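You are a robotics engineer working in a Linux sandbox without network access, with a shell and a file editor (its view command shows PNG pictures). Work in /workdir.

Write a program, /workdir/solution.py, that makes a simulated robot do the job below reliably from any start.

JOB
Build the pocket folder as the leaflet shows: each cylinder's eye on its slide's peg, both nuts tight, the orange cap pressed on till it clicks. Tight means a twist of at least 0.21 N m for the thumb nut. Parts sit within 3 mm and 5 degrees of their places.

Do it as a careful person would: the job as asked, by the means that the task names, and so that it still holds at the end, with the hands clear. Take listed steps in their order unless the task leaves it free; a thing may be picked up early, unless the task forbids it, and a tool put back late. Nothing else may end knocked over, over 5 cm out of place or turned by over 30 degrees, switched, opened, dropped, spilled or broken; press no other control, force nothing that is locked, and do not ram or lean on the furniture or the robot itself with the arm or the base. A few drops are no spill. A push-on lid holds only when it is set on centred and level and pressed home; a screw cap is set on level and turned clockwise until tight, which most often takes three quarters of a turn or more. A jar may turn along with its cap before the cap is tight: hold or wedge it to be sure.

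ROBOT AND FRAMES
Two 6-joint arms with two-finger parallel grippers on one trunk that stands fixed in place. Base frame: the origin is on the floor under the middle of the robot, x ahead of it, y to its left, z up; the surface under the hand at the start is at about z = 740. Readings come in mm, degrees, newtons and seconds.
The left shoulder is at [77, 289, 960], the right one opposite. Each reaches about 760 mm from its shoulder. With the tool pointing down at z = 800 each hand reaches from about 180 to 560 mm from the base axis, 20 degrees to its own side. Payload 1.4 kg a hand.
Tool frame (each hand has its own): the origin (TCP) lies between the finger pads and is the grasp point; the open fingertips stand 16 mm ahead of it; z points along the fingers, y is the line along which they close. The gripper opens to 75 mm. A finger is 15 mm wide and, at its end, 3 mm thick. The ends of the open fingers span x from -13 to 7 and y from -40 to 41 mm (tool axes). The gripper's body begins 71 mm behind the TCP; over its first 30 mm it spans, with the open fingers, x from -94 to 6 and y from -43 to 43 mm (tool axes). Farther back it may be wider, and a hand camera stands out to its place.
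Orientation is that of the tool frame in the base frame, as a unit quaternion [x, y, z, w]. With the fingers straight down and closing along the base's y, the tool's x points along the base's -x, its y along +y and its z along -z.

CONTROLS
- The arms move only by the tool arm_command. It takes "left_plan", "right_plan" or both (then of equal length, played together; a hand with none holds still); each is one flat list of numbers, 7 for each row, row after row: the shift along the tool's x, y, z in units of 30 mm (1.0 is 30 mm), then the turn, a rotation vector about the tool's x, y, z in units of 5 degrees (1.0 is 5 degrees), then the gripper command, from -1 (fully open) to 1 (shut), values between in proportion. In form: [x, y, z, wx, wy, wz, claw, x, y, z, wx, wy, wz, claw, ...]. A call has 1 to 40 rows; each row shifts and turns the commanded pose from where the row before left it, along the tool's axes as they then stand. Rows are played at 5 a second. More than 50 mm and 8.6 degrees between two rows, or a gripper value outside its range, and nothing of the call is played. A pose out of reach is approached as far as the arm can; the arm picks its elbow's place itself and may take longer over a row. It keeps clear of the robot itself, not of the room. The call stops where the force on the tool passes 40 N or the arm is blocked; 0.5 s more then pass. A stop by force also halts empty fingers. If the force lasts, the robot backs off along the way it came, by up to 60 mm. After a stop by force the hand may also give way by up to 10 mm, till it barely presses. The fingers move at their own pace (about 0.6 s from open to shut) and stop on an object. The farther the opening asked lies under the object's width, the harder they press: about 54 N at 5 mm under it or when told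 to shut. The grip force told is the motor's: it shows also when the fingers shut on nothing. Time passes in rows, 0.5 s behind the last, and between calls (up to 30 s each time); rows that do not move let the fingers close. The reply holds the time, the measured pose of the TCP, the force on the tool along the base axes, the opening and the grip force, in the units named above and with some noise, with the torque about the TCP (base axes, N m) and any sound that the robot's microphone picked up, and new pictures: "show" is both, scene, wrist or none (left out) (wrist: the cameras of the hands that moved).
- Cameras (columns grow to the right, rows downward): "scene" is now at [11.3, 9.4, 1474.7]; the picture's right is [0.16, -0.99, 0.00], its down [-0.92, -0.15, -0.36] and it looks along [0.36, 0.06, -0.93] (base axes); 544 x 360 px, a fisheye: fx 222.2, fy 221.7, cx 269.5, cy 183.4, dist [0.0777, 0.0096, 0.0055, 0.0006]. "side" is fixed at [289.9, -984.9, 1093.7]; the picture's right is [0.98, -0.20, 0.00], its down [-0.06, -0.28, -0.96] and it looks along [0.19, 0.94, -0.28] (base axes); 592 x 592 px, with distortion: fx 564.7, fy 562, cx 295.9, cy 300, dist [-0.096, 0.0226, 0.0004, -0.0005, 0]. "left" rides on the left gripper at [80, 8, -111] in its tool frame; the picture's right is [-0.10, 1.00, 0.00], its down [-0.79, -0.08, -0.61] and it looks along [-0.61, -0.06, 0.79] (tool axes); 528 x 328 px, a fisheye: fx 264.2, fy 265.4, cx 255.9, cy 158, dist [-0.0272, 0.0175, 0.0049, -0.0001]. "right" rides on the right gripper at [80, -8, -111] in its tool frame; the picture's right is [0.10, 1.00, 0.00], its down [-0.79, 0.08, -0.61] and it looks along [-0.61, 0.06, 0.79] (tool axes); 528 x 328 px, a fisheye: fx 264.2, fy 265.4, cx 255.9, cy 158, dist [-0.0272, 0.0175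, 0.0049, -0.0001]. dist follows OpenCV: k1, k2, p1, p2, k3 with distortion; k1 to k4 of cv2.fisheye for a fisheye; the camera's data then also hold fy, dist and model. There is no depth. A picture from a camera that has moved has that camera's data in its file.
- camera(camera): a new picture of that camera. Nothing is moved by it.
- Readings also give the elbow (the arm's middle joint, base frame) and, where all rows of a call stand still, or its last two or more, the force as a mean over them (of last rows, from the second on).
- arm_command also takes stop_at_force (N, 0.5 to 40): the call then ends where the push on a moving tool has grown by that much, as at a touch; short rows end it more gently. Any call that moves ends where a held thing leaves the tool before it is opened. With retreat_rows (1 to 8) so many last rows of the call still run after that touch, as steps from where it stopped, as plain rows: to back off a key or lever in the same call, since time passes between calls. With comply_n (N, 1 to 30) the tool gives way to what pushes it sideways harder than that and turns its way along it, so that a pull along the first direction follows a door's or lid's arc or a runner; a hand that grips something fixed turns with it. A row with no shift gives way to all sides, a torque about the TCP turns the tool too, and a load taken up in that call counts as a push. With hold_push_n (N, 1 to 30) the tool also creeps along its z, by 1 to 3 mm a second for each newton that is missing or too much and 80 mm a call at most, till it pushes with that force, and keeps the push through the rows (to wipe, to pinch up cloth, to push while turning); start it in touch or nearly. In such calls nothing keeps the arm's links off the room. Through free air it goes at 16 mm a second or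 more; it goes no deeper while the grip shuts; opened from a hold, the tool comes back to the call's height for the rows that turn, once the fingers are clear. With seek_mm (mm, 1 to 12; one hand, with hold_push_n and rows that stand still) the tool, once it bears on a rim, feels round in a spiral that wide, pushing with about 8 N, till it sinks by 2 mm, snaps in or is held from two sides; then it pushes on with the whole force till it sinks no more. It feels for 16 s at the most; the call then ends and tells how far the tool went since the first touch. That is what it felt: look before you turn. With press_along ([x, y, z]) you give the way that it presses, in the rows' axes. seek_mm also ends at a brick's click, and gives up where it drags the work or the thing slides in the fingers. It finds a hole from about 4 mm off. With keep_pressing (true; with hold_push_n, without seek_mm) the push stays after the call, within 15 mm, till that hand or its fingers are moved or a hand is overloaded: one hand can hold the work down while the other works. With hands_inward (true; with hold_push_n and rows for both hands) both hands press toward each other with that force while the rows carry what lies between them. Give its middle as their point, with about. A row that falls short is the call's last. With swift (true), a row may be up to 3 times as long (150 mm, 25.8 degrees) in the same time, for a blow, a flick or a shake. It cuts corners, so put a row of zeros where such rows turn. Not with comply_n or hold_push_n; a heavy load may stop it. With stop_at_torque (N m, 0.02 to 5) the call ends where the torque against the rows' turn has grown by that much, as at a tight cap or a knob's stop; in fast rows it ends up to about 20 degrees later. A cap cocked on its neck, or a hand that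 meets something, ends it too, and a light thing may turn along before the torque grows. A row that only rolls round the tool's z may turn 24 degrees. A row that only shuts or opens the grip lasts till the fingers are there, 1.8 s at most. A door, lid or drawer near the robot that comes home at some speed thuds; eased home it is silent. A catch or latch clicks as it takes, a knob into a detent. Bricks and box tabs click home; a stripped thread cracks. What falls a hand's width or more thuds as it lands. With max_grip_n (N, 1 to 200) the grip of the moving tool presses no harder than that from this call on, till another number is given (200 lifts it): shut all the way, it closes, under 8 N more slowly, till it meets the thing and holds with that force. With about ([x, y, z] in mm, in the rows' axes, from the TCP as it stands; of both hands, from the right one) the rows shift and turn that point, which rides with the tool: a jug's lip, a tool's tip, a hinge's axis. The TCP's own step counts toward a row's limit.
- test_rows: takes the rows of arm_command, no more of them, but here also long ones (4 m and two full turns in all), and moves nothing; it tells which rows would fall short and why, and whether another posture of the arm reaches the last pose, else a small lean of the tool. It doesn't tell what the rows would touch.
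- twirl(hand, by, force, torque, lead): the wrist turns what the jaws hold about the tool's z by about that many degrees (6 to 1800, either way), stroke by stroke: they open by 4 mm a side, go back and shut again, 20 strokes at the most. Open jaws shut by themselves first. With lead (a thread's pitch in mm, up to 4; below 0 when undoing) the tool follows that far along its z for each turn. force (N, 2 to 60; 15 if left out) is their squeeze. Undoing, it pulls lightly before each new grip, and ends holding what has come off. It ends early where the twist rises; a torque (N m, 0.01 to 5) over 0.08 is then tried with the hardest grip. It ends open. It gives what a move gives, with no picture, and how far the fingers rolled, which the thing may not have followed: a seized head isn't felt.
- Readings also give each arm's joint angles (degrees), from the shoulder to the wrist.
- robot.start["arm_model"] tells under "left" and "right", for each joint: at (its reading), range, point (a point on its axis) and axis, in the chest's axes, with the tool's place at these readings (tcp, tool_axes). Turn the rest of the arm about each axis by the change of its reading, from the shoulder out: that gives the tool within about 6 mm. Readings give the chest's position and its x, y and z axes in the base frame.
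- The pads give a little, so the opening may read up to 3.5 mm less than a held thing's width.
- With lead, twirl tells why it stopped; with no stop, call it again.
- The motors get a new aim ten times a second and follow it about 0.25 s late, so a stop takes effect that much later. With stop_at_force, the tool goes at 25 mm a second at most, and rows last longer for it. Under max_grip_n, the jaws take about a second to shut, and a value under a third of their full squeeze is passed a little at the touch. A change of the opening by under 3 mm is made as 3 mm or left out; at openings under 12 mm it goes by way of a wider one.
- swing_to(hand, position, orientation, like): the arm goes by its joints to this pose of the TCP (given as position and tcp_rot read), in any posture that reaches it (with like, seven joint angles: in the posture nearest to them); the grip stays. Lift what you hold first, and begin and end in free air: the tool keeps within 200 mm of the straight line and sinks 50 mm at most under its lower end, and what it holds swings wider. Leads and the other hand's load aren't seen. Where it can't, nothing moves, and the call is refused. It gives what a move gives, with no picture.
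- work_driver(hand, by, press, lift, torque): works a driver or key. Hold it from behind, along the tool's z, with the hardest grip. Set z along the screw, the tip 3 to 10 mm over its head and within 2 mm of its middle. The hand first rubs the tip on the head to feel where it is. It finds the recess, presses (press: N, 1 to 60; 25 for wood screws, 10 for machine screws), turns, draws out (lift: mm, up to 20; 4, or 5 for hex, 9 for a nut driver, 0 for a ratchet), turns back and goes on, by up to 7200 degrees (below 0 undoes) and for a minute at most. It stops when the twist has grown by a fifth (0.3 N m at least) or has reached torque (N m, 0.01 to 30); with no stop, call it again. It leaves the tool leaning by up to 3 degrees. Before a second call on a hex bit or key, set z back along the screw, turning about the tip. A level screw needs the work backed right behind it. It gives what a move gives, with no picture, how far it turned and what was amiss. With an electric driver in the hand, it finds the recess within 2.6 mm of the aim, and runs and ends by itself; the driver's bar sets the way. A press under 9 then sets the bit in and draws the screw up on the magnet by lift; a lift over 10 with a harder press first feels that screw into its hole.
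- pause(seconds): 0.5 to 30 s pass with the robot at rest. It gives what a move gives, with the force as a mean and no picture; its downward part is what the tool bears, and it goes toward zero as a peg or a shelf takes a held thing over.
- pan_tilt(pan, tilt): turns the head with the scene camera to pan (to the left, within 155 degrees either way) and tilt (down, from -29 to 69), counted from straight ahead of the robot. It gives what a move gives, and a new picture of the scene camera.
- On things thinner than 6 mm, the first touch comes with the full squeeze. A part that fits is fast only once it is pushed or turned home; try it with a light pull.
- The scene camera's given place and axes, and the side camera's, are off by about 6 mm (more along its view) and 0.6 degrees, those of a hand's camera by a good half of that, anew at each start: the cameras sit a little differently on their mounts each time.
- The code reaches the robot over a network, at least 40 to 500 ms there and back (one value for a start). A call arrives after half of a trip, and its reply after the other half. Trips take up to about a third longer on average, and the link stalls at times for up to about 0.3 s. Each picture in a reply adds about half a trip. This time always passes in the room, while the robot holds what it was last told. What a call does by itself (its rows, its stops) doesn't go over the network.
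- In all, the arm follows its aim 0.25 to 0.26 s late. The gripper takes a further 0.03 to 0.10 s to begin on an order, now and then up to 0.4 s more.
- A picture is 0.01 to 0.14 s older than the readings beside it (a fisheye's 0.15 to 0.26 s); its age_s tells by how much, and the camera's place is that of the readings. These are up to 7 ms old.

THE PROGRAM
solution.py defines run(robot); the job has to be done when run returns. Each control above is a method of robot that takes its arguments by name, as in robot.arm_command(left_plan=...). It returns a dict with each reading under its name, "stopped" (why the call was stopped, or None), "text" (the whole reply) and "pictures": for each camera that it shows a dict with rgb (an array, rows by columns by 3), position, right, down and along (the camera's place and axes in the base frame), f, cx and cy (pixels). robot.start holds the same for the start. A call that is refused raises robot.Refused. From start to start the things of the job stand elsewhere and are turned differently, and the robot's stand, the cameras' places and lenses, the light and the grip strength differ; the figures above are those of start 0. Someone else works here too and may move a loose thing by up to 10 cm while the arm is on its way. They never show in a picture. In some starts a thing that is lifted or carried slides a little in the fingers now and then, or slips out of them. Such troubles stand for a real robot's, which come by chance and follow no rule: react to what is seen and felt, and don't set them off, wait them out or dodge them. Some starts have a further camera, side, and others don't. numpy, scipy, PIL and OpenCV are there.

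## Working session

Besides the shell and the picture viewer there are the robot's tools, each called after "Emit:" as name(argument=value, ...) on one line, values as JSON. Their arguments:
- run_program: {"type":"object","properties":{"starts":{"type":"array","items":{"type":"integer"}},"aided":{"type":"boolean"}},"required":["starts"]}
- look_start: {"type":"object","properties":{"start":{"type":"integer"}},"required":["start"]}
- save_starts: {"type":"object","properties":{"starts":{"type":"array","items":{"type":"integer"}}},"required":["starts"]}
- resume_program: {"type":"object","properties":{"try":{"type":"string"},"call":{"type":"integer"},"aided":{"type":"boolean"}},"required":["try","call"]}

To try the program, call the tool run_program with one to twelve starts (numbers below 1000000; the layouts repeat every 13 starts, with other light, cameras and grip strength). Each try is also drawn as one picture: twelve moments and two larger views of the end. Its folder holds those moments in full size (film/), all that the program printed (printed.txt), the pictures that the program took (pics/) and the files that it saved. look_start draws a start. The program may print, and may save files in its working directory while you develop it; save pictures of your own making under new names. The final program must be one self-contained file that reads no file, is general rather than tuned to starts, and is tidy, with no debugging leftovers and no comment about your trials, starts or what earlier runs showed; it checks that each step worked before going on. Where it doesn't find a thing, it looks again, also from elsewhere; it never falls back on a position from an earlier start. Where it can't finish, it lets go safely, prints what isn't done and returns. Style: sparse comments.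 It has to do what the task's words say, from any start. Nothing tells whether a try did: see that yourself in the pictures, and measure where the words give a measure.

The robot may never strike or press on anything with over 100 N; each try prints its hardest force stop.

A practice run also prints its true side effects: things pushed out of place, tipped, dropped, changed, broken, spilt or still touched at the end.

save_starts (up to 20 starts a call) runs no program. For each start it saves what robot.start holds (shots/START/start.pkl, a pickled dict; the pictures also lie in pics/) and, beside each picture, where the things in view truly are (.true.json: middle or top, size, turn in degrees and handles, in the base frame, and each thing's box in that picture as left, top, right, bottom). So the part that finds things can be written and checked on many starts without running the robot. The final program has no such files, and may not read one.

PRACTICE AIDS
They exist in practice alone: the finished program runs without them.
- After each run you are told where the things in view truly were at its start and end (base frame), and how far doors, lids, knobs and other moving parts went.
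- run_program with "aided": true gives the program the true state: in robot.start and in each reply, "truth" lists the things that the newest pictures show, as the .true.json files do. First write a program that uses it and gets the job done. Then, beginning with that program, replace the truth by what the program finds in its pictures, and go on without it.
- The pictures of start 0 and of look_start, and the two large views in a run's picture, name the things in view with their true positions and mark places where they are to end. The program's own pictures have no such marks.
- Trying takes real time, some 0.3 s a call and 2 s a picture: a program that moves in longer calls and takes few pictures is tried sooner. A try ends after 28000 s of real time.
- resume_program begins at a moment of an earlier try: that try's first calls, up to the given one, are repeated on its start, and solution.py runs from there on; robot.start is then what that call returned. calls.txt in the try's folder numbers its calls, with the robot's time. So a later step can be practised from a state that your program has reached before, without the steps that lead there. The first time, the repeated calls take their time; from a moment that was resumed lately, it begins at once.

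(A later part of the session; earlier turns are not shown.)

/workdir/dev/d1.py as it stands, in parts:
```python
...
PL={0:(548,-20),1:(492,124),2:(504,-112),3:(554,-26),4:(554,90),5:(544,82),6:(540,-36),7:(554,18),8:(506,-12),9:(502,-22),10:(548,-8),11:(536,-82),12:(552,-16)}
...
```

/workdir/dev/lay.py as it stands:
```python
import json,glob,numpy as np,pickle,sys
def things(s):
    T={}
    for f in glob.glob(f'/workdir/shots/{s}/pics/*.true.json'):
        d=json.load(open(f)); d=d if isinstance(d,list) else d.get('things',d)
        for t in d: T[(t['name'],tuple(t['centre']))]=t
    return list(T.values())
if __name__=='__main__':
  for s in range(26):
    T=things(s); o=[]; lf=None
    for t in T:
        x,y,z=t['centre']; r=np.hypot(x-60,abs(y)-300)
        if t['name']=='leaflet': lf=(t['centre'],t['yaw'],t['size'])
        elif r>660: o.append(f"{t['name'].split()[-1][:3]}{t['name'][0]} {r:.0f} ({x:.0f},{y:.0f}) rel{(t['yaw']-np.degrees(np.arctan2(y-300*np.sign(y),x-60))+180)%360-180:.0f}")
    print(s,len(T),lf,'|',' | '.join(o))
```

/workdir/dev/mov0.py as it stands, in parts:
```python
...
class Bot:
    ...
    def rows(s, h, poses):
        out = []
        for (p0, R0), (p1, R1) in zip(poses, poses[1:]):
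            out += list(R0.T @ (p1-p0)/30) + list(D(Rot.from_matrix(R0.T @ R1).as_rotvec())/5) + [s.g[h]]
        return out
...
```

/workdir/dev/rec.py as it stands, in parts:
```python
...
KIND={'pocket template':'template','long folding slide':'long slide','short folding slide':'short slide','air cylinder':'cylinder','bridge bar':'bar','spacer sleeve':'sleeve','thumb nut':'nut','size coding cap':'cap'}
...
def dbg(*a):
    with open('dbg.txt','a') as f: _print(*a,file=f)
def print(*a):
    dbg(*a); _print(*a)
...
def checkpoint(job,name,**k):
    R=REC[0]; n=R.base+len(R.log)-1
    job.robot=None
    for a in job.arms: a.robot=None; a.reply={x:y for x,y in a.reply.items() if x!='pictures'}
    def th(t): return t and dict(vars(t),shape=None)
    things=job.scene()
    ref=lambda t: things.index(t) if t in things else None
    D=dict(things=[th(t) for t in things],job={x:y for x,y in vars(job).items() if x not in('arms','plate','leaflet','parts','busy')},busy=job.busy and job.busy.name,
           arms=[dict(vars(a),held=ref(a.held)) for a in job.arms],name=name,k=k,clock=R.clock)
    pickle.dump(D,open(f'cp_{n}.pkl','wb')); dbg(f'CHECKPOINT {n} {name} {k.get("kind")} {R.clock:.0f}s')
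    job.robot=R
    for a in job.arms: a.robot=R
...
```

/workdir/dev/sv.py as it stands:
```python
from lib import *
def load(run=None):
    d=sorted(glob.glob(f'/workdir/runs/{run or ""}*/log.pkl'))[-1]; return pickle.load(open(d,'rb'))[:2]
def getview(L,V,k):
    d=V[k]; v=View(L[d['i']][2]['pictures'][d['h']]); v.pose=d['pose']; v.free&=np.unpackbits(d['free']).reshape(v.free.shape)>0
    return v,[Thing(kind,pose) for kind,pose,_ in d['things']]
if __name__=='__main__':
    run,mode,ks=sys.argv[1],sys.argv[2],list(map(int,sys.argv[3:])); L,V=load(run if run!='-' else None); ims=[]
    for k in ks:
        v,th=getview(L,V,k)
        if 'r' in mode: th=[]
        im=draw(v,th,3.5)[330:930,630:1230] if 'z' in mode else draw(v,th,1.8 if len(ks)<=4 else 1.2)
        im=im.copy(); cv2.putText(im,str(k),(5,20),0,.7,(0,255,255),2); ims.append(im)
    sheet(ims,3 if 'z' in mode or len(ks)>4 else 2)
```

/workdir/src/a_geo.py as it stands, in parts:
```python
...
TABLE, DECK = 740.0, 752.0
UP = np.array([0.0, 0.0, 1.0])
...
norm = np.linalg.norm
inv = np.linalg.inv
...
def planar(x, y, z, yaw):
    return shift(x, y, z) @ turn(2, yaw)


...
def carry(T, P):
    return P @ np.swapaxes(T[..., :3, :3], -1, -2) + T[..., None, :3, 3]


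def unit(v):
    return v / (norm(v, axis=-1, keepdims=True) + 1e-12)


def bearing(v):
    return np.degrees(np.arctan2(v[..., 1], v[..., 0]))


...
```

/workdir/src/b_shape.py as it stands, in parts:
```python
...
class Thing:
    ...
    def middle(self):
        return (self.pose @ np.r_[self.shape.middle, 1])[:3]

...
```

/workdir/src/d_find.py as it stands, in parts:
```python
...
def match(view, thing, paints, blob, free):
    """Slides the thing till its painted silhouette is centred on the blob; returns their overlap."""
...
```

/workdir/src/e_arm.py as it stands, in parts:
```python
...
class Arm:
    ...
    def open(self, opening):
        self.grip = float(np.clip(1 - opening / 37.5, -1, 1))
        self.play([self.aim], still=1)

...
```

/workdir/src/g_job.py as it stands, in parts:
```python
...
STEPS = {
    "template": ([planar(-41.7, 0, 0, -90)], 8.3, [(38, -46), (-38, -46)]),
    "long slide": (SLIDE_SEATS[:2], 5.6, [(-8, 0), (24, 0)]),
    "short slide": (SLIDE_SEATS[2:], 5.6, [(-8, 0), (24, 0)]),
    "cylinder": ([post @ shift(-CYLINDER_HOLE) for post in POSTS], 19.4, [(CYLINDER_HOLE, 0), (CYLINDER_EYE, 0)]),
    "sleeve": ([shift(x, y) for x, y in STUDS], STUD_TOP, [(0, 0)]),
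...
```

View /workdir/v/a.png

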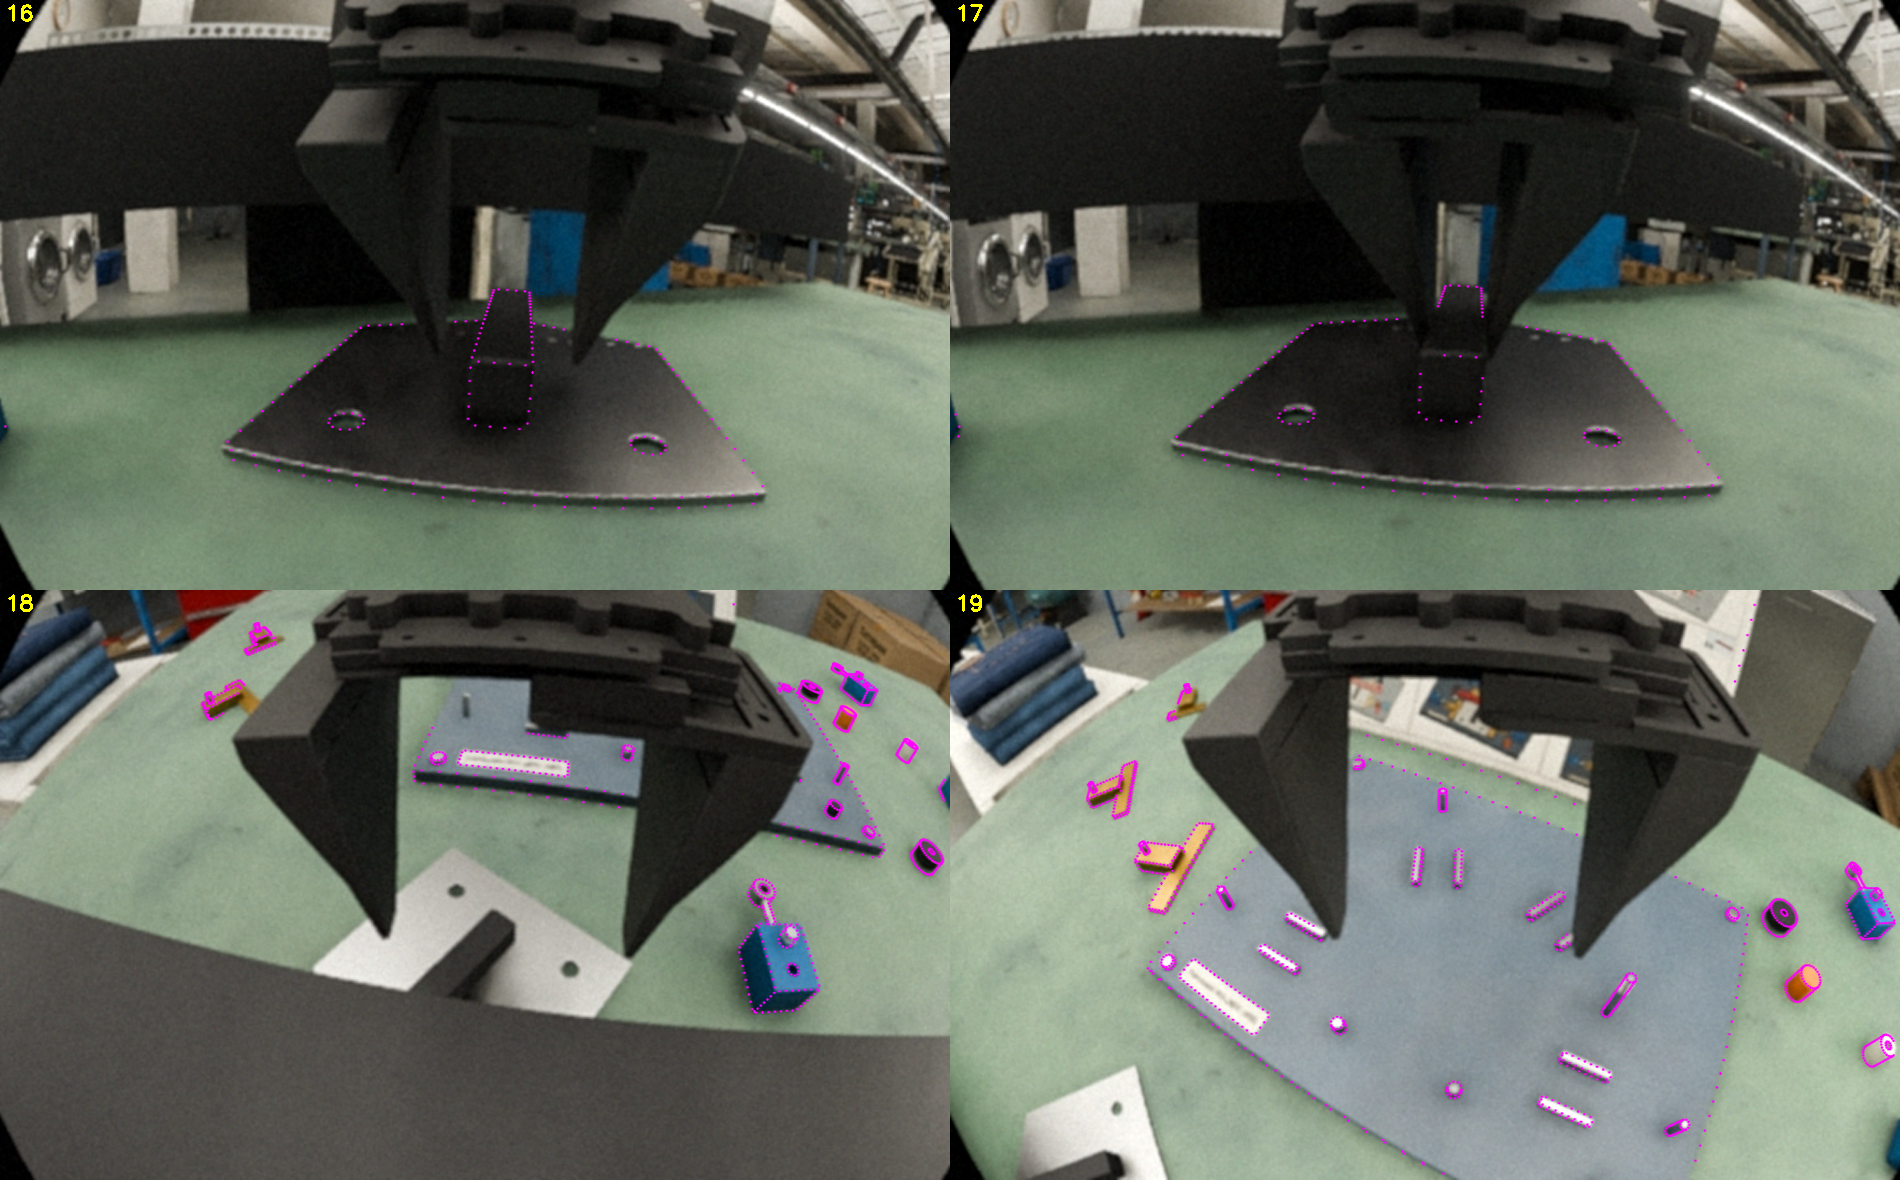

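```bash
cd /workdir; sed -n '/!! 229/,$p' runs/024_start3/dbg.txt | sed 's/np.float64//g' | grep -v poise | cut -c1-200 | head -70; grep -B14 '!! 229' runs/024_start3/dbg.txt | grep -v poise | cut -c1-200
```

```text
  !! 229 arm_command stopped in row 9 (left hand): the held thing left the tool; the commanded pose is now the measured one []
Trying again: the left arm fell short: stopped in row 9 (left hand): the held thing left the tool; the commanded pose is now the measured one.
 gone short slide [593.35  13.4  783.17]
   look 57 #236 419s l [ 0.1 -0.2  0.3 -0.1 -0.1  0.1] pla:0.79/422 cyl:0.78/59 cyl:0.79/60 nut:0.76/40 sle:0.82/31
   look 58 #238 423s l [-0.6 -0.6  0.  -0.   0.1  0.1] pla:0.87/421 sho:0.90/69
   look 59 #240 429s l [-0.1  0.5  0.8  0.1  0.  -0.1] pla:0.84/414 cyl:0.96/133
 new short slide [584.56  15.93 764.1 ] 0.55 []
PLAN short slide [313.99 369.16 752.1 ] 9.0 left False 0.0 42.3 [-15.  28. 125.  27.  88. -13.] [  3.  24. 133.  24.  87.  52.]
   look 60 #242 436s l [-0.5  0.4  0.3 -0.1 -0.2 -0. ] pla:0.84/206 sho:0.87/130
 new sleeve [284.54 628.55 750.7 ] 0.25 []
   look 61 #245 440s l [-0.1 -0.4  0.6  0.2  0.1 -0.1] pla:0.88/204 sho:0.93/135
 down [ 1.89  0.54  0.78  0.04  0.53 -0.32] -0.7764602994035386
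   look 62 #247 442s l [-0.1  0.4  0.1 -0.1  0.1  0. ] pla:0.88/204 sho:0.89/108
 shut 42.5 [ 0.71 -0.14 -0.14  0.02  0.28 -0.24]
   look 63 #250 447s l [ 0.7  0.2 -0.1 -0.1  0.1  0. ] pla:0.86/179 sho:0.88/108 [ 0.4  1.  -1.5 -0.  -0.5  0.4]
PLAN short slide [303.48 240.53 752.1 ] 2.9 right True 35.0 42.3 [ 69.  65.  58.  21. 103.  17.] [ 21.  63.  58.  30.  69. -37.]
   look 64 #259 468s r [ 2.3 -1.5 -1.4  0.1  0.4 -0. ] pla:0.82/93 sho?:0.12/112
 new nut [281.92 648.77 747.37] 0.26 [('sleeve', (0.25))]
 gone short slide [303.48 240.53 752.1 ]
   look 65 #263 480s l [ 0.   0.2 -0.2  0.  -0.  -0. ] pla:0.84/101 cyl:0.93/73
 new short slide [304.35 322.36 752.1 ] 0.78 []
PLAN short slide [304.35 322.36 752.1 ] 5.0 right True 55.0 42.3 [ 72.  72.  56.  -4. 104.  11.] [ 16.  56.  84.  -5.  55. -31.]
   look 66 #266 492s r [ 1.5 -1.7 -0.6  0.1  0.2  0.2] nut:0.70/33 sho:0.90/105
   look 67 #271 502s r [-1.7 -0.3  0.4  0.2 -0.1 -0.1] sho:0.89/91
 down [ 1.11 -4.27 -0.65  1.61  0.47  0.78] -0.5353325582865409
   look 68 #275 508s r [-0.3 -0.5 -0.4 -0.   0.1 -0.2] sho:0.81/90
 down [ 2.27 -0.88 -1.68  0.13  0.09 -0.23] -0.8997446828848297
   look 69 #277 510s r [-0.1  0.   0.7  0.1 -0.   0. ] sho:0.93/79
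 shut 42.1 [ 0.34 -0.21  0.68  0.01  0.04 -0.3 ]
   look 70 #281 521s r [-2.  -0.2 -3.   0.2 -0.3  0.2] pla:0.86/262 sho:0.86/79 [-0.2  0.1  0.   0.4  0.  -0. ]
   look 71 #288 536s r [-0.5 -0.1 -0.1 -0.1 -0.  -0. ] pla:0.81/266 sho:0.88/79 [ 0.1  0.1 -0.  -0.   0.1  0. ]
 lined 0.98 [ 2.96  2.6   8.49  0.67 -0.8   0.04]
   look 72 #292 543s r [-0.   0.  -0.3 -0.   0.   0. ] pla:0.81/263 sho:0.87/79 [ 0.  0.  0.  0. -0. -0.]
 lined 0.38 [ 2.18  1.51  7.7   0.57 -0.36  0.03]
 stands [0.79 0.2  5.9  0.23 0.09 0.02]
   look 73 #298 549s r [ 0.1  1.3  1.4 -0.1  0.1 -0.1] pla:0.81/218 sho:0.79/75 [-0.2 -0.2 -0.4 -0.   0.9 -0. ]
 touch [0 0] [ 0.7   0.45  6.14  0.23  0.89 -0.  ] [-2.1, -0.2, 6.4]
   look 74 #304 559s r [-0.1 -1.  -1.4  0.1 -0.1  0.1] pla:0.81/271 sho:0.84/80 [ 0.  -0.5 -0.4 -1.8 -0.7  0.1]
   look 75 #305 559s r [-0.1 -0.  -0.  -0.  -0.  -0. ] pla:0.75/271 sho:0.84/63 [-0.2 -5.6 -0.2 -1.9 -0.5 -0.1]
 lined 6.96 [ 3.53 -4.6   9.28 -2.98 -2.11 -0.04]
   look 76 #311 572s r [-0.2 -0.3 -0.6 -0.1 -0.  -0.1] pla:0.82/258 sho:0.78/74 [-0.1  0.1  0.2  0.5  0.2  0.2]
 lined 1.16 [ 2.18  0.68  7.68  1.22 -0.6   0.22]
   look 77 #317 584s r [-0.   0.2  0.1  0.1 -0.1 -0. ] pla:0.81/263 sho:0.75/74 [ 0.1  0.1 -0.   0.1 -0.   0.1]
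 lined 0.83 [ 2.79  2.77  9.17  0.65 -0.86  0.27]
 stands [ 0.63  1.75  6.5   0.33 -0.18  0.24]
   look 78 #323 590s r [ 0.1  1.3  1.6 -0.2  0.1 -0.1] pla:0.82/187 sho:0.82/63 [ 0.1  0.2 -0.1 -0.7 -0.2 -0.1]
 touch [0 0] [ 1.13  2.06  6.94 -0.27 -0.55  0.11] [-1.7, -0.6, 5.8]
Trying again: the short slide sits badly in the fingers.
Stopped: there is no place to put the short slide down. Not done: 2 x short slide, 4 x cylinder, 2 x sleeve, 1 x bar, 2 x nut, 1 x cap, tightening the nuts.
While withdrawing: there is no place to put the short slide down.
While withdrawing: there is no place to put the short slide down.
While withdrawing: there is no place to put the short slide down.
   look 54 #215 381s l [-1.   1.2  1.3 -0.1 -0.1  0. ] pla:0.86/381 sho:0.84/100 [ 0.   0.1  0.1  1.7 -0.   0.2]
   look 55 #216 381s l [-0. -0.  0. -0.  0. -0.] pla:0.87/381 sho:0.85/100 [-0.   0.2 -0.1  0.7 -0.1 -0.2]
 touch [0 0] [ 0.42 -0.69  5.73  2.37 -0.29  0.01] [-3.7, 0.9, 5.3]
   look 56 #225 399s l [ 0.9 -1.  -1.4  0.2  0.2 -0.1] pla:0.83/402 sho:0.94/100 [ 0.  -0.   0.   0.2 -0.2 -0. ]
 lined 2.19 [ 4.24 -1.62 11.07 -0.41 -0.97  0.16]
  !! 229 arm_command stopped in row 9 (left hand): the held thing left the tool; the commanded pose is now the measured one []
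```

```bash
cd /workdir; grep -n -e CHECKPOINT -e Trying runs/024_start4/dbg.txt | awk '{printf "%s ", $0} END {print ""}' | sed 's/CHECKPOINT//g; s/before//g' | cut -c1-900; n=$(grep -n 'before nut' runs/024_start4/dbg.txt | tail -1 | cut -d: -f1); tail -n +$n runs/024_start4/dbg.txt | sed 's/np.float64//g' | grep -v -e poise -e '   look' | cut -c1-170 | head -70
```

```text
37: 32  template 66s 62: 63  long slide 124s 79: 88  long slide 166s 120: 149  short slide 297s 264: 316  short slide 608s 328: 405  cylinder 782s 347: 435  cylinder 834s 369: 463  cylinder 886s 400: 501  cylinder 958s 444: 571  sleeve 1099s 647: 812  sleeve 1546s 691: 868  bar 1655s 721: 923  nut 1757s 929:Trying again: the nut would not go on. 1088: 1386  nut 2578s 1315:Trying again: the nut would not go on. 1518:Trying again: the nut would not go on. 
CHECKPOINT 1386 before nut 2578s
DRAG nut [ 802.87 -282.61  747.37] right 30 70.0 [ -0.  97.  24.  -8. 101.  90.] [-59.98  -1.4    0.  ] [  5.83 -36.62   5.78]
 over 2.3 [ 1.73 21.39 -4.97 -1.74  0.34  0.47] [(795, -280, 747, -27, 0)]
 over 0.4 [ 0.83 19.86 -2.35 -1.62  0.38  0.67] [(795, -280, 747, -27, 0)]
 pressed [ 0.11 -1.73 -0.22  0.18 -0.19 -0.02] [-1.8, -0.9, 3.5] [(794, -280, 748, -27, 0)]
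 dragged [-16.12  -0.31   0.49   0.    -0.07  -0.07] [12.9, 0.6, -4.6] [(779, -280, 748, -27, 1)]
 dragged [-31.85  -0.69   1.07   0.04  -0.04  -0.11] [11.2, -0.5, -4.6] [(764, -279, 748, -27, 1)]
 dragged [-49.05  -1.78   1.39  -0.01  -0.01  -0.18] [9.5, 0.7, -3.7] [(747, -279, 748, -26, 1)]
 dragged [-64.83  -1.01   1.72   0.08  -0.07  -0.17] [9.8, 0.5, -4.1] [(732, -278, 748, -25, 0)]
PLAN nut [ 731.59 -279.35  747.37] 5.8 right True 55.0 27.2 [ 2. 72. 56. -2. 90. -4.] [44. 70. 49.  7. 92. -1.]
 down [ 0.98  2.91 -2.63 -0.48 -0.22  0.03] 0.7064863433827213
 shut 26.9 [ 5.   -0.64 -6.93 -0.93 -0.24 -0.  ]
 lined 1.02 [ 3.21 -0.34 11.44 -0.02 -1.24 -0.1 ]
 lined 0.82 [ 1.32 -0.12  8.91 -0.27 -0.48 -0.02]
 lined 0.88 [ 2.77  0.55  8.72  0.17 -1.02 -0.09]
 stands [ 1.01 -0.01 12.39  0.1  -0.26 -0.14]
 down [ 0.78 -0.94 11.63  0.04 -0.29 -0.1 ]
 touch [0 0] [ 2.83  0.39 13.    0.35 -1.   -0.02] [-3.9, -4.1, 7.1]
 lined 0.18 [ 1.64  0.32  8.15 -0.51 -0.78  0.16]
 stands [-0.18  0.22 12.32 -0.48 -0.01  0.21]
 down [-0.41 -0.02 11.58 -0.53  0.01  0.28]
 touch [0 0] [ 2.97  0.89 12.89  0.11 -1.01  0.05] [-3.3, -2.5, 6.5]
 lined 0.88 [ 1.06 -0.57  6.38  0.02 -0.62 -0.13]
 lined 0.51 [ 2.47  0.71  9.51 -0.06 -0.86 -0.06]
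 stands [ 1.11 -0.01 12.47 -0.14 -0.06 -0.09]
 down [ 0.75 -1.39 11.73 -0.21 -0.06 -0.06]
 touch [0.7 0. ] [ 3.17  0.17 13.17  0.52 -1.04 -0.05] [-0.9, -0.3, 7.9]
 lined 0.98 [ 1.35 -0.65  7.44  0.05 -0.43 -0.08]
 lined 0.41 [ 1.7   0.15  9.22 -0.43 -0.71  0.09]
 stands [-0.09  0.53 12.46 -0.48  0.02  0.09]
 down [-0.26 -0.28 11.08 -0.54  0.04  0.12]
 touch [-0.6  0.6] [ 3.37  1.01 13.02 -0.34 -1.12  0.07] [-2.5, -2.4, 7.5]
 lined 0.95 [ 2.41 -0.54  8.88 -0.11 -0.62 -0.04]
 lined 1.26 [ 0.3   0.02  6.82 -0.48 -0.63 -0.06]
 lined 0.67 [ 3.14  0.69 11.48  0.73 -1.09 -0.01]
 stands [ 0.35 -0.18 12.61  0.64 -0.12 -0.01]
 down [-0.19 -0.53 11.66  0.54 -0.05  0.12]
 touch [ 0.1 -0.9] [ 2.5  -0.26 13.05  0.41 -1.01 -0.17] [-2.1, -1.7, 7.5]
 lined 0.97 [ 0.95 -0.35  7.51 -0.16 -0.57  0.36]
 lined 1.01 [ 3.29 -0.3  11.67  0.25 -1.19 -0.07]
 lined 0.7 [ 1.62 -0.44  6.2   0.3  -0.55  0.04]
 stands [ 1.38 -0.68 12.51  0.3  -0.01  0.1 ]
 down [ 1.35 -2.51 11.65  0.25  0.02  0.1 ]
 touch [0.6 0.8] [ 4.69 -0.28 13.16  0.54 -0.85  0.09] [-3.8, -3.9, 8.7]
 lined 0.61 [ 1.6  -0.35  6.62 -0.05 -0.84 -0.07]
 stands [-1.15 -0.26 12.52 -0.14 -0.14  0.01]
 down [-1.38 -0.58 11.3  -0.22 -0.07  0.05]
 touch [-1.2 -0.2] [ 3.06  0.46 13.08 -0.09 -0.72  0.07] [-2.5, -1.3, 6.8]
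 lined 0.38 [ 1.72 -0.02  8.53  0.01 -0.85 -0.01]
 stands [ 0.77 -1.86 12.56 -0.05 -0.24 -0.04]
 down [ 0.48 -1.94 11.83 -0.07 -0.25  0.06]
 touch [ 1.1 -0.7] [ 2.99 -1.21 13.09  0.51 -1.25 -0.01] [-3.0, -2.3, 8.0]
 lined 0.69 [ 0.58  0.47  5.33 -0.23 -0.27  0.07]
 stands [ 0.09  0.98 12.68 -0.31  0.2   0.04]
 touch [-0.4  1.4] [ 0.51  0.99 13.43 -0.58 -0.05  0.15] [-1.8, -0.3, 6.7]
 lined 1.36 [ 2.03 -1.05  8.88  0.26 -0.8  -0.13]
 lined 1.36 [ 3.03 -0.32  8.14  0.07 -0.79 -0.04]
 lined 0.71 [1.19 0.19 8.13 0.   0.08 0.15]
 stands [-2.04 -0.86 12.6  -0.08  0.85  0.16]
 down [-2.18 -2.58 11.53 -0.14  0.85  0.17]
 touch [-0.7 -1.4] [ 3.01 -0.1  12.9   0.25 -0.76  0.07] [-4.0, -4.5, 8.1]
 lined 1.33 [ 0.72 -0.75  7.09 -0.25 -0.75 -0.05]
 lined 0.41 [ 1.68  0.3   9.36 -0.38 -0.83  0.17]
 stands [ 0.86 -0.45 12.49 -0.42  0.11  0.19]
 down [ 0.41 -0.51 11.42 -0.46  0.21  0.32]
 touch [1.6 0.6] [ 3.48  0.42 12.93  0.33 -0.64  0.09] [-2.4, -2.0, 6.6]
 lined 1.14 [ 0.7  -0.75  5.72  0.02 -0.22 -0.  ]
 lined 0.71 [ 3.01 -0.19 12.37 -0.08 -1.29 -0.11]
 stands [-0.8   0.71 12.69 -0.2  -0.11 -0.09]
 down [-1.1   0.35 11.65 -0.26 -0.09 -0.1 ]
```

```bash
cd /workdir; cat > dev/sum.py <<'E'
import sys,glob,re
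for d in sorted(glob.glob(f'/workdir/runs/{sys.argv[1]}*')):
    print(d); row=None
    for l in open(d+'/dbg.txt'):
        l=l.replace('np.float64','')
        if l.startswith('PLAN'):
            if row: print('  ',row)
            m=re.match(r'PLAN (.*?) \[.*?\] (\S+) (\w)\w+ (\w+) (\S+) (\S+) \[.*?\] \[(.*)\]',l); row=f"{m[1]:12s}{m[3]} {'' if m[4]=='True' else '*'}lean{float(m[5]):.0f} w{m[6]} q[{' '.join(x.rstrip('.') for x in m[7].split())}] "
        elif row is not None:
            if l.startswith(' down') and l.count('] ')==1: row+='d'
            elif l.startswith(' lined'): row+='l'
            elif l.startswith(' touch'): row+='T'
            elif l.startswith('SEATED'): row+=' ok' if 'True True' in l else ' NO'
            elif l.startswith('Trying'): row+=' !'+l[14:50].strip()
            elif l.startswith('DRAG'): row+=' DRAG'
            elif l.startswith(' gone'): row+=' gone'
            elif l.startswith('CHECKPOINT'): row+=' #%s %s'%(l.split()[1],l.split()[-1])
    print('  ',row)
E
python3 dev/sum.py 024_start1; python3 dev/sum.py 024_start4; n=$(grep -n 'before nut' runs/024_start4/dbg.txt | tail -1 | cut -d: -f1); tail -n +$n runs/024_start4/dbg.txt | grep -e '   look' -e touch -e lined -e shut| sed -n 6,22p | cut -c1-150
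```

```text
/workdir/runs/024_start1
   template    l lean0 w15.0 q[21 56 70 55 90 22] dllT ok #61 115s
   long slide  l lean0 w42.3 q[32 65 51 64 89 33] 
   long slide  l lean0 w42.3 q[32 65 51 64 89 32] dlTlTlTlTlT ok #126 209s
   long slide  l lean55 w42.3 q[16 30 149 -52 103 10] ddllT ok #165 280s
   short slide l lean10 w42.3 q[16 63 55 56 82 -47] d
   short slide l lean15 w42.3 q[15 59 63 49 78 -48] d
   short slide l lean15 w42.3 q[15 59 63 49 78 -48] dllTlllTllTllTlTlT ok #290 482s
   short slide l lean15 w21.5 q[24 63 55 47 89 -1] dlTlTlT ok #332 550s
   cylinder    l lean0 w29.6 q[9 39 101 41 90 -80] dllT ok #360 598s
   cylinder    r lean5 w29.6 q[38 60 61 57 85 -50] dlT ok #387 646s
   cylinder    l *lean0 w29.6 q[31 28 125 28 89 92] d
   cylinder    l lean25 w29.6 q[13 62 59 41 105 37] dlT ok #428 729s
   cylinder    r *lean20 w29.6 q[17 32 116 31 69 -82] d
   cylinder    l lean35 w29.6 q[24 60 67 20 89 -0] dlT ok #471 815s
   sleeve      l lean5 w18.0 q[17 49 85 47 95 -92] dlTlT ok #508 884s
   sleeve      l lean20 w18.0 q[31 55 70 35 87 -7] dlT ok #538 937s
   bar         r lean50 w23.8 q[36 66 55 24 51 -40] dlT ok #568 993s
   nut         r lean50 w27.2 q[47 55 71 30 133 58]  gonedllT ok #598 1053s
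   nut         r lean55 w27.2 q[50 69 52 4 89 1] dllTllTlllTllTllTllTllT ok #728 1282s #803 1540s #872 1781s
   cap         l lean0 w19.6 q[48 51 79 50 89 -91] dllTllTlTlTTllTlTTlTlTlTTlTlTlT !the cap would not go on.
   cap         l lean0 w19.6 q[48 56 70 55 89 -62] dlT ok
/workdir/runs/024_start4
   template    l lean10 w15.0 q[26 61 58 52 96 28] dlT ok #63 124s
   long slide  l lean10 w42.3 q[16 50 79 41 94 18] dlT ok #88 166s
   long slide  l *lean40 w21.5 q[26 25 134 25 51 -93] d
   long slide  r lean20 w42.3 q[34 60 62 43 98 28] dllT ok #149 297s
   short slide l lean30 w42.3 q[15 63 56 39 69 -43]  gonedlTllTlllTlllTllTllTllT ok #316 608s
   short slide l *lean55 w42.3 q[-4 29 139 18 37 -95] d
   short slide r lean50 w42.3 q[26 68 58 13 59 -31] dlTllTllT ok #405 782s
   cylinder    r lean15 w29.6 q[27 59 62 54 74 -67] ddlT ok #435 834s
   cylinder    l lean5 w29.6 q[13 48 83 47 86 -75] dlT ok #463 886s
   cylinder    l lean45 w39.7 q[6 67 54 31 54 -47] dllT ok #501 958s
   cylinder    r *lean40 w29.6 q[1 28 129 16 49 -80]  gone
   cylinder    r *lean35 w29.6 q[4 27 128 17 54 -78] d
   cylinder    l lean45 w29.6 q[27 69 53 12 92 4] dddlT ok #571 1099s
   sleeve      r lean30 w18.0 q[28 59 64 29 82 -14] dlTTTTllTlTllTllTllTllTllTlllTllT ok #812 1546s
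   sleeve      l lean50 w18.0 q[21 40 113 -19 114 24] 
   sleeve      l lean50 w18.0 q[26 47 94 13 135 58] ddlllT ok #868 1655s
   bar         r *lean0 w23.8 q[3 29 126 28 88 59] d
   bar         l lean40 w23.8 q[17 59 62 45 53 -66] dlT ok #923 1757s
   nut         r lean30 w27.2 q[30 57 61 34 93 5] dlTllTllTlllTllTllTlTlTllTlTlTlllT !the nut would not go on.
   nut         r lean30 w27.2 q[30 57 61 34 93 5] dlTllTllTlTlTllTlTlTllTlTTTT ok #1386 2578s DRAG
   nut         r lean55 w27.2 q[44 70 49 7 92 -1] dlllTlTllTllTlllTlllTlTlTlTlllTllTllT !the nut would not go on.
   nut         l lean5 w27.2 q[21 57 61 61 96 -96] dllTllTTTTlTTTTllTlTTTTlTTTTllTlTTTTllTlTlTTTTlT !the nut would not go on.
   look 263 #1410 2630s r [-0.1  0.7  1.1 -0.3 -0.  -0. ] nut:0.61/82
   look 264 #1412 2631s r [ 0.3 -0.7 -1.   0.   0.1 -0. ] pla:0.66/4 nut:0.75/66
 shut 26.9 [ 5.   -0.64 -6.93 -0.93 -0.24 -0.  ]
   look 265 #1416 2642s r [-1.1 -0.7  0.   0.1 -0.1 -0. ] pla:0.82/133 nut:0.82/66 [-0.3 -0.  -0.3  0.3  1.8 -0. ]
   look 266 #1417 2642s r [-0.1 -0.1  0.  -0.   0.   0. ] pla:0.82/133 nut:0.87/66 [ 1.6  0.1 -0.   0.2  0.3  0. ]
   look 267 #1424 2660s r [-0.5 -0.2  0.1 -0.   0.   0. ] pla:0.78/130 nut:0.71/40 [ 0.2 -0.4 -0.1  0.  -0.1 -0.2]
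 lined 1.02 [ 3.21 -0.34 11.44 -0.02 -1.24 -0.1 ]
   look 268 #1429 2671s r [-0.5 -0.   0.   0.   0.  -0. ] pla:0.77/138 nut:0.68/39 [-0.4  0.1 -0.2 -0.3  0.2  0. ]
 lined 0.82 [ 1.32 -0.12  8.91 -0.27 -0.48 -0.02]
   look 269 #1438 2693s r [-0.3 -0.1  0.  -0.   0.   0. ] pla:0.73/132 nut:0.72/40 [ 0.3 -0.1  0.1  0.1 -0.1 -0. ]
 lined 0.88 [ 2.77  0.55  8.72  0.17 -1.02 -0.09]
   look 270 #1445 2703s r [-0.3  0.8  0.5 -0.2 -0.1  0.1] pla:0.81/122 nut:0.72/39 [-0.   0.3 -0.1  0.2 -0.1  0.1]
 touch [0 0] [ 2.83  0.39 13.    0.35 -1.   -0.02] [-3.9, -4.1, 7.1]
   look 271 #1452 2717s r [ 0.  -0.8 -0.4  0.1  0.1 -0. ] pla:0.76/135 nut:0.58/40 [-0.3 -0.2 -0.1 -0.5  0.1 -0. ]
 lined 0.18 [ 1.64  0.32  8.15 -0.51 -0.78  0.16]
   look 272 #1459 2727s r [ 0.4  0.7  0.6 -0.2  0.   0.1] pla:0.85/123 nut:0.80/39 [-0.1  0.1  0.   0.1  0.   0. ]
 touch [0 0] [ 2.97  0.89 12.89  0.11 -1.01  0.05] [-3.3, -2.5, 6.5]
```

```bash
cd /workdir/dev; grep -n "PL" d1.py | head -3; cat > b1.py <<'E'
from sv import *
from d1 import PL
run=sys.argv[1]; s=int(run.split('start')[1])%13; L,V=load(run)
P=planar(*PL[s],DECK,0); rows=[]
for k,d in enumerate(V):
    r=L[d['i']][2]; plate=d['things'][0][1]
    for kind,pose,sup in d['things'][2:]:
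        t=Thing(kind,pose); m=carry(inv(plate),t.middle[None])[0]
        if sup and sup[0]>0.5 and abs(m[0])<131 and abs(m[1])<185 and kind in STEPS and norm(t.middle-d['pose'][:3,3])<175:
            tr=[x for x in r.get('truth',[]) if KIND.get(x['name'])==kind]
            if not tr: continue
            x=min(tr,key=lambda x:norm(np.array(x['centre'])-t.middle)); e=m-carry(inv(P),np.array([x['centre']],float))[0]
            C=inv(plate)@d['pose']; to=unit(m-C[:3,3])
            seat=min(range(len(STEPS[kind][0])),key=lambda j:norm(STEPS[kind][0][j][:2,3]-m[:2]))
            rows.append(((kind,seat,d['h'],int(round(bearing(to)/15)*15),int(round(np.degrees(np.arcsin(-to[2]))/10)*10)),k,e,to,x['tilt'],sup,d['things'][0][2]))
from itertools import groupby
for key,g in groupby(rows,lambda r:r[0]):
    g=list(g)
    if len(g)<3: continue
    E=np.array([r[2] for r in g]); to=g[0][3]; h=unit(to*[1,1,0]); side=np.cross(UP,h)
    print(key,f'v{g[0][1]}-{g[-1][1]} n{len(g)}','along/side/z',np.c_[E@h,E@side,E[:,2]].mean(0),'sd',np.c_[E@h,E@side,E[:,2]].std(0),'w',int(np.mean([r[5][1] for r in g])),int(np.mean([r[6][1] for r in g])))
E
python3 b1.py 024_start4; python3 b1.py 024_start1
```

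```text
3:PL={0:(548,-20),1:(492,124),2:(504,-112),3:(554,-26),4:(554,90),5:(544,82),6:(540,-36),7:(554,18),8:(506,-12),9:(502,-22),10:(548,-8),11:(536,-82),12:(552,-16)}
9:    off=plate@inv(planar(*PL[s%13],DECK,0))
('long slide', 1, 'right', 0, 40) v35-38 n4 along/side/z [ 7.29 10.05 -0.61] sd [0.24 0.3  0.28] w 122 502
('short slide', 0, 'left', -75, 30) v43-65 n23 along/side/z [-8.37  9.14  0.72] sd [0.34 0.28 0.28] w 97 399
('short slide', 1, 'right', 75, 10) v74-82 n9 along/side/z [11.11 -2.04  0.09] sd [0.39 0.26 0.28] w 78 325
('cylinder', 1, 'right', 90, 40) v88-90 n3 along/side/z [10.12 -6.88  0.24] sd [0.32 0.3  0.31] w 127 332
('cylinder', 0, 'left', -90, 50) v95-97 n3 along/side/z [-10.02   5.23  -0.39] sd [0.17 0.04 0.18] w 134 299
('cylinder', 2, 'left', -75, 10) v102-105 n4 along/side/z [-8.45  8.82  0.25] sd [0.44 0.19 0.22] w 104 302
('cylinder', 3, 'left', -30, 10) v117-119 n3 along/side/z [-0.51 12.02  0.3 ] sd [0.16 0.07 0.18] w 104 198
('sleeve', 1, 'right', 45, 30) v124-156 n33 along/side/z [9.13 3.5  0.98] sd [0.57 0.28 0.3 ] w 54 309
('sleeve', 0, 'left', 30, 10) v164-168 n5 along/side/z [10.57  4.23  0.55] sd [0.77 0.24 0.45] w 53 173
('bar', 0, 'left', -90, 20) v177-179 n3 along/side/z [-10.51   5.63   0.29] sd [0.24 0.2  0.37] w 48 169
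('nut', 1, 'right', 15, 30) v184-197 n11 along/side/z [12.58  6.82 -0.75] sd [1.87 0.3  1.03] w 70 206
('nut', 1, 'right', 15, 20) v198-221 n24 along/side/z [16.84  6.94 -0.86] sd [0.29 0.39 0.41] w 69 178
('nut', 1, 'right', 15, 30) v226-230 n4 along/side/z [11.85  6.66 -0.33] sd [2.68 0.28 0.45] w 67 190
('nut', 1, 'right', 15, 20) v231-256 n25 along/side/z [13.39  6.83  0.58] sd [1.75 0.51 0.85] w 66 163
('nut', 0, 'right', 45, 0) v267-302 n36 along/side/z [18.71  2.83 -0.43] sd [0.53 0.35 0.35] w 42 132
('nut', 0, 'left', -120, 60) v307-309 n3 along/side/z [-10.71  -0.91  -0.46] sd [0.29 0.34 0.28] w 65 234
('nut', 0, 'left', -120, 60) v311-313 n3 along/side/z [-9.4  -0.74 -2.55] sd [0.3 0.2 0.1] w 65 228
('nut', 0, 'left', -120, 70) v316-320 n5 along/side/z [-8.8  -0.9  -2.99] sd [0.28 0.36 0.22] w 65 228
('nut', 0, 'left', -135, 70) v327-329 n3 along/side/z [-8.74 -0.84 -3.25] sd [0.12 0.03 0.04] w 65 229
('nut', 0, 'left', -135, 70) v331-333 n3 along/side/z [-8.89 -1.06 -3.98] sd [0.07 0.05 0.08] w 65 225
('nut', 0, 'left', -120, 70) v334-336 n3 along/side/z [-8.73 -1.13 -3.29] sd [0.29 0.14 0.47] w 65 225
('nut', 0, 'left', -120, 70) v338-341 n4 along/side/z [-8.84 -0.29 -3.03] sd [0.33 0.12 0.12] w 65 228
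('nut', 0, 'left', -120, 70) v343-349 n7 along/side/z [-9.16 -0.35 -3.01] sd [0.25 0.38 0.69] w 65 226
('nut', 0, 'left', -135, 70) v350-352 n3 along/side/z [-9.04 -1.12 -3.84] sd [0.29 0.16 0.06] w 66 225
('long slide', 1, 'left', 0, 60) v26-36 n11 along/side/z [-5.6  -6.04 -0.39] sd [0.3  0.34 0.28] w 123 479
('long slide', 0, 'left', 0, 0) v42-45 n4 along/side/z [-4.53 -6.79 -0.91] sd [0.18 0.06 0.23] w 81 394
('short slide', 0, 'left', -75, 40) v56-73 n18 along/side/z [ 4.17 -7.91 -0.05] sd [0.37 0.35 0.56] w 104 368
('short slide', 1, 'left', -30, 40) v78-84 n7 along/side/z [-2.08 -8.27 -0.23] sd [0.12 0.32 0.26] w 99 334
('cylinder', 0, 'left', -90, 50) v89-92 n4 along/side/z [ 6.75 -5.07  0.27] sd [0.18 0.45 0.09] w 146 277
('cylinder', 1, 'right', 90, 50) v97-99 n3 along/side/z [-5.72  6.12  0.52] sd [0.1  0.16 0.21] w 145 283
('cylinder', 3, 'left', -30, 20) v119-121 n3 along/side/z [-2.76 -8.46  1.2 ] sd [0.76 0.84 0.27] w 121 173
('sleeve', 0, 'left', -120, 60) v126-130 n5 along/side/z [ 8.59 -2.55 -1.1 ] sd [0.45 0.17 0.26] w 39 263
('sleeve', 1, 'left', -45, 40) v135-137 n3 along/side/z [ 0.07 -7.95  0.68] sd [0.38 0.44 1.34] w 44 257
('bar', 0, 'right', 90, 10) v142-144 n3 along/side/z [-5.86  5.62  0.25] sd [0.42 0.4  0.04] w 55 147
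('nut', 1, 'right', -15, 10) v149-152 n4 along/side/z [-2.49 -7.33  0.51] sd [0.56 0.31 0.24] w 66 80
('nut', 0, 'right', 60, 0) v158-160 n3 along/side/z [-9.97  0.7   1.27] sd [0.25 0.09 0.1 ] w 54 148
('nut', 0, 'right', 45, 0) v161-163 n3 along/side/z [-10.09   0.52   0.88] sd [0.16 0.45 0.39] w 63 151
('nut', 0, 'right', 60, 0) v164-169 n6 along/side/z [-9.87  0.84  1.06] sd [0.24 0.45 0.32] w 59 151
('nut', 0, 'left', 75, 40) v184-197 n13 along/side/z [-7.23  3.96 -0.13] sd [0.   0.   0.31] w 97 220
('nut', 1, 'left', 45, 40) v203-217 n14 along/side/z [-8.31 -0.24  0.15] sd [0.  0.  0.3] w 97 198
('cap', 0, 'left', -150, 60) v225-255 n31 along/side/z [6.17 1.89 2.6 ] sd [0.27 0.34 0.34] w 34 103
('cap', 0, 'left', -120, 60) v260-262 n3 along/side/z [ 7.58 -2.12  0.1 ] sd [0.17 0.34 0.07] w 32 109
```

```bash
cd /workdir/dev; sed -i 's/^P=planar(\*PL\[s\],DECK,0); rows=\[\]/P=planar(round((PL[s][0]+2.3)\/50)*50-2.3,round((PL[s][1]+20)\/50)*50-20,DECK,0); rows=[]/' b1.py; python3 b1.py 024_start4 | grep -v "'left', -1[23]"; python3 b1.py 024_start1; python3 sv.py 024_start4 z 124 125 126 267 270 272
```

```text
('long slide', 1, 'right', 0, 40) v35-38 n4 along/side/z [ 0.44  0.41 -0.61] sd [0.24 0.3  0.28] w 122 502
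('short slide', 0, 'left', -75, 30) v43-65 n23 along/side/z [-1.1  -0.19  0.72] sd [0.34 0.28 0.28] w 97 399
('short slide', 1, 'right', 75, 10) v74-82 n9 along/side/z [-0.53 -0.01  0.09] sd [0.39 0.26 0.28] w 78 325
('cylinder', 1, 'right', 90, 40) v88-90 n3 along/side/z [ 0.34 -0.25  0.24] sd [0.32 0.3  0.31] w 127 332
('cylinder', 0, 'left', -90, 50) v95-97 n3 along/side/z [ 0.44 -0.28 -0.39] sd [0.17 0.04 0.18] w 134 299
('cylinder', 2, 'left', -75, 10) v102-105 n4 along/side/z [-0.63 -0.04  0.25] sd [0.44 0.19 0.22] w 104 302
('cylinder', 3, 'left', -30, 10) v117-119 n3 along/side/z [-0.99  0.21  0.3 ] sd [0.16 0.07 0.18] w 104 198
('sleeve', 1, 'right', 45, 30) v124-156 n33 along/side/z [-2.17  0.04  0.98] sd [0.57 0.28 0.3 ] w 54 309
('sleeve', 0, 'left', 30, 10) v164-168 n5 along/side/z [-0.43 -0.08  0.55] sd [0.77 0.24 0.45] w 53 173
('bar', 0, 'left', -90, 20) v177-179 n3 along/side/z [-0.21 -0.17  0.29] sd [0.24 0.2  0.37] w 48 169
('nut', 1, 'right', 15, 30) v184-197 n11 along/side/z [ 3.05 -0.16 -0.75] sd [1.87 0.3  1.03] w 70 206
('nut', 1, 'right', 15, 20) v198-221 n24 along/side/z [ 7.29 -0.02 -0.86] sd [0.29 0.39 0.41] w 69 178
('nut', 1, 'right', 15, 30) v226-230 n4 along/side/z [ 2.32 -0.33 -0.33] sd [2.68 0.28 0.45] w 67 190
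('nut', 1, 'right', 15, 20) v231-256 n25 along/side/z [ 3.82 -0.09  0.58] sd [1.75 0.51 0.85] w 66 163
('nut', 0, 'right', 45, 0) v267-302 n36 along/side/z [ 7.32 -0.34 -0.43] sd [0.53 0.35 0.35] w 42 132
('long slide', 1, 'left', 0, 60) v26-36 n11 along/side/z [-0.05  0.1  -0.39] sd [0.3  0.34 0.28] w 123 479
('long slide', 0, 'left', 0, 0) v42-45 n4 along/side/z [ 0.61 -0.31 -0.91] sd [0.18 0.06 0.23] w 81 394
('short slide', 0, 'left', -75, 40) v56-73 n18 along/side/z [ 0.34 -0.58 -0.05] sd [0.37 0.35 0.56] w 104 368
('short slide', 1, 'left', -30, 40) v78-84 n7 along/side/z [-0.14 -0.22 -0.23] sd [0.12 0.32 0.26] w 99 334
('cylinder', 0, 'left', -90, 50) v89-92 n4 along/side/z [0.29 0.11 0.27] sd [0.18 0.45 0.09] w 146 277
('cylinder', 1, 'right', 90, 50) v97-99 n3 along/side/z [0.04 0.18 0.52] sd [0.1  0.16 0.21] w 145 283
('cylinder', 3, 'left', -30, 20) v119-121 n3 along/side/z [-0.89 -0.4   1.2 ] sd [0.76 0.84 0.27] w 121 173
('sleeve', 0, 'left', -120, 60) v126-130 n5 along/side/z [ 0.66 -0.16 -1.1 ] sd [0.45 0.17 0.26] w 39 263
('sleeve', 1, 'left', -45, 40) v135-137 n3 along/side/z [0.01 0.33 0.68] sd [0.38 0.44 1.34] w 44 257
('bar', 0, 'right', 90, 10) v142-144 n3 along/side/z [-0.06 -0.28  0.25] sd [0.42 0.4  0.04] w 55 147
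('nut', 1, 'right', -15, 10) v149-152 n4 along/side/z [1.13 0.11 0.51] sd [0.56 0.31 0.24] w 66 80
('nut', 0, 'right', 60, 0) v158-160 n3 along/side/z [-1.74 -0.21  1.27] sd [0.25 0.09 0.1 ] w 54 148
('nut', 0, 'right', 45, 0) v161-163 n3 along/side/z [-1.85 -0.33  0.88] sd [0.16 0.45 0.39] w 63 151
('nut', 0, 'right', 60, 0) v164-169 n6 along/side/z [-1.65 -0.04  1.06] sd [0.24 0.45 0.32] w 59 151
('nut', 0, 'left', 75, 40) v184-197 n13 along/side/z [ 0.05  0.01 -0.13] sd [0.   0.   0.31] w 97 220
('nut', 1, 'left', 45, 40) v203-217 n14 along/side/z [-0.04 -0.04  0.15] sd [0.  0.  0.3] w 97 198
('cap', 0, 'left', -150, 60) v225-255 n31 along/side/z [-1.95  0.28  2.6 ] sd [0.27 0.34 0.34] w 34 103
('cap', 0, 'left', -120, 60) v260-262 n3 along/side/z [-0.3   0.39  0.1 ] sd [0.17 0.34 0.07] w 32 109
```

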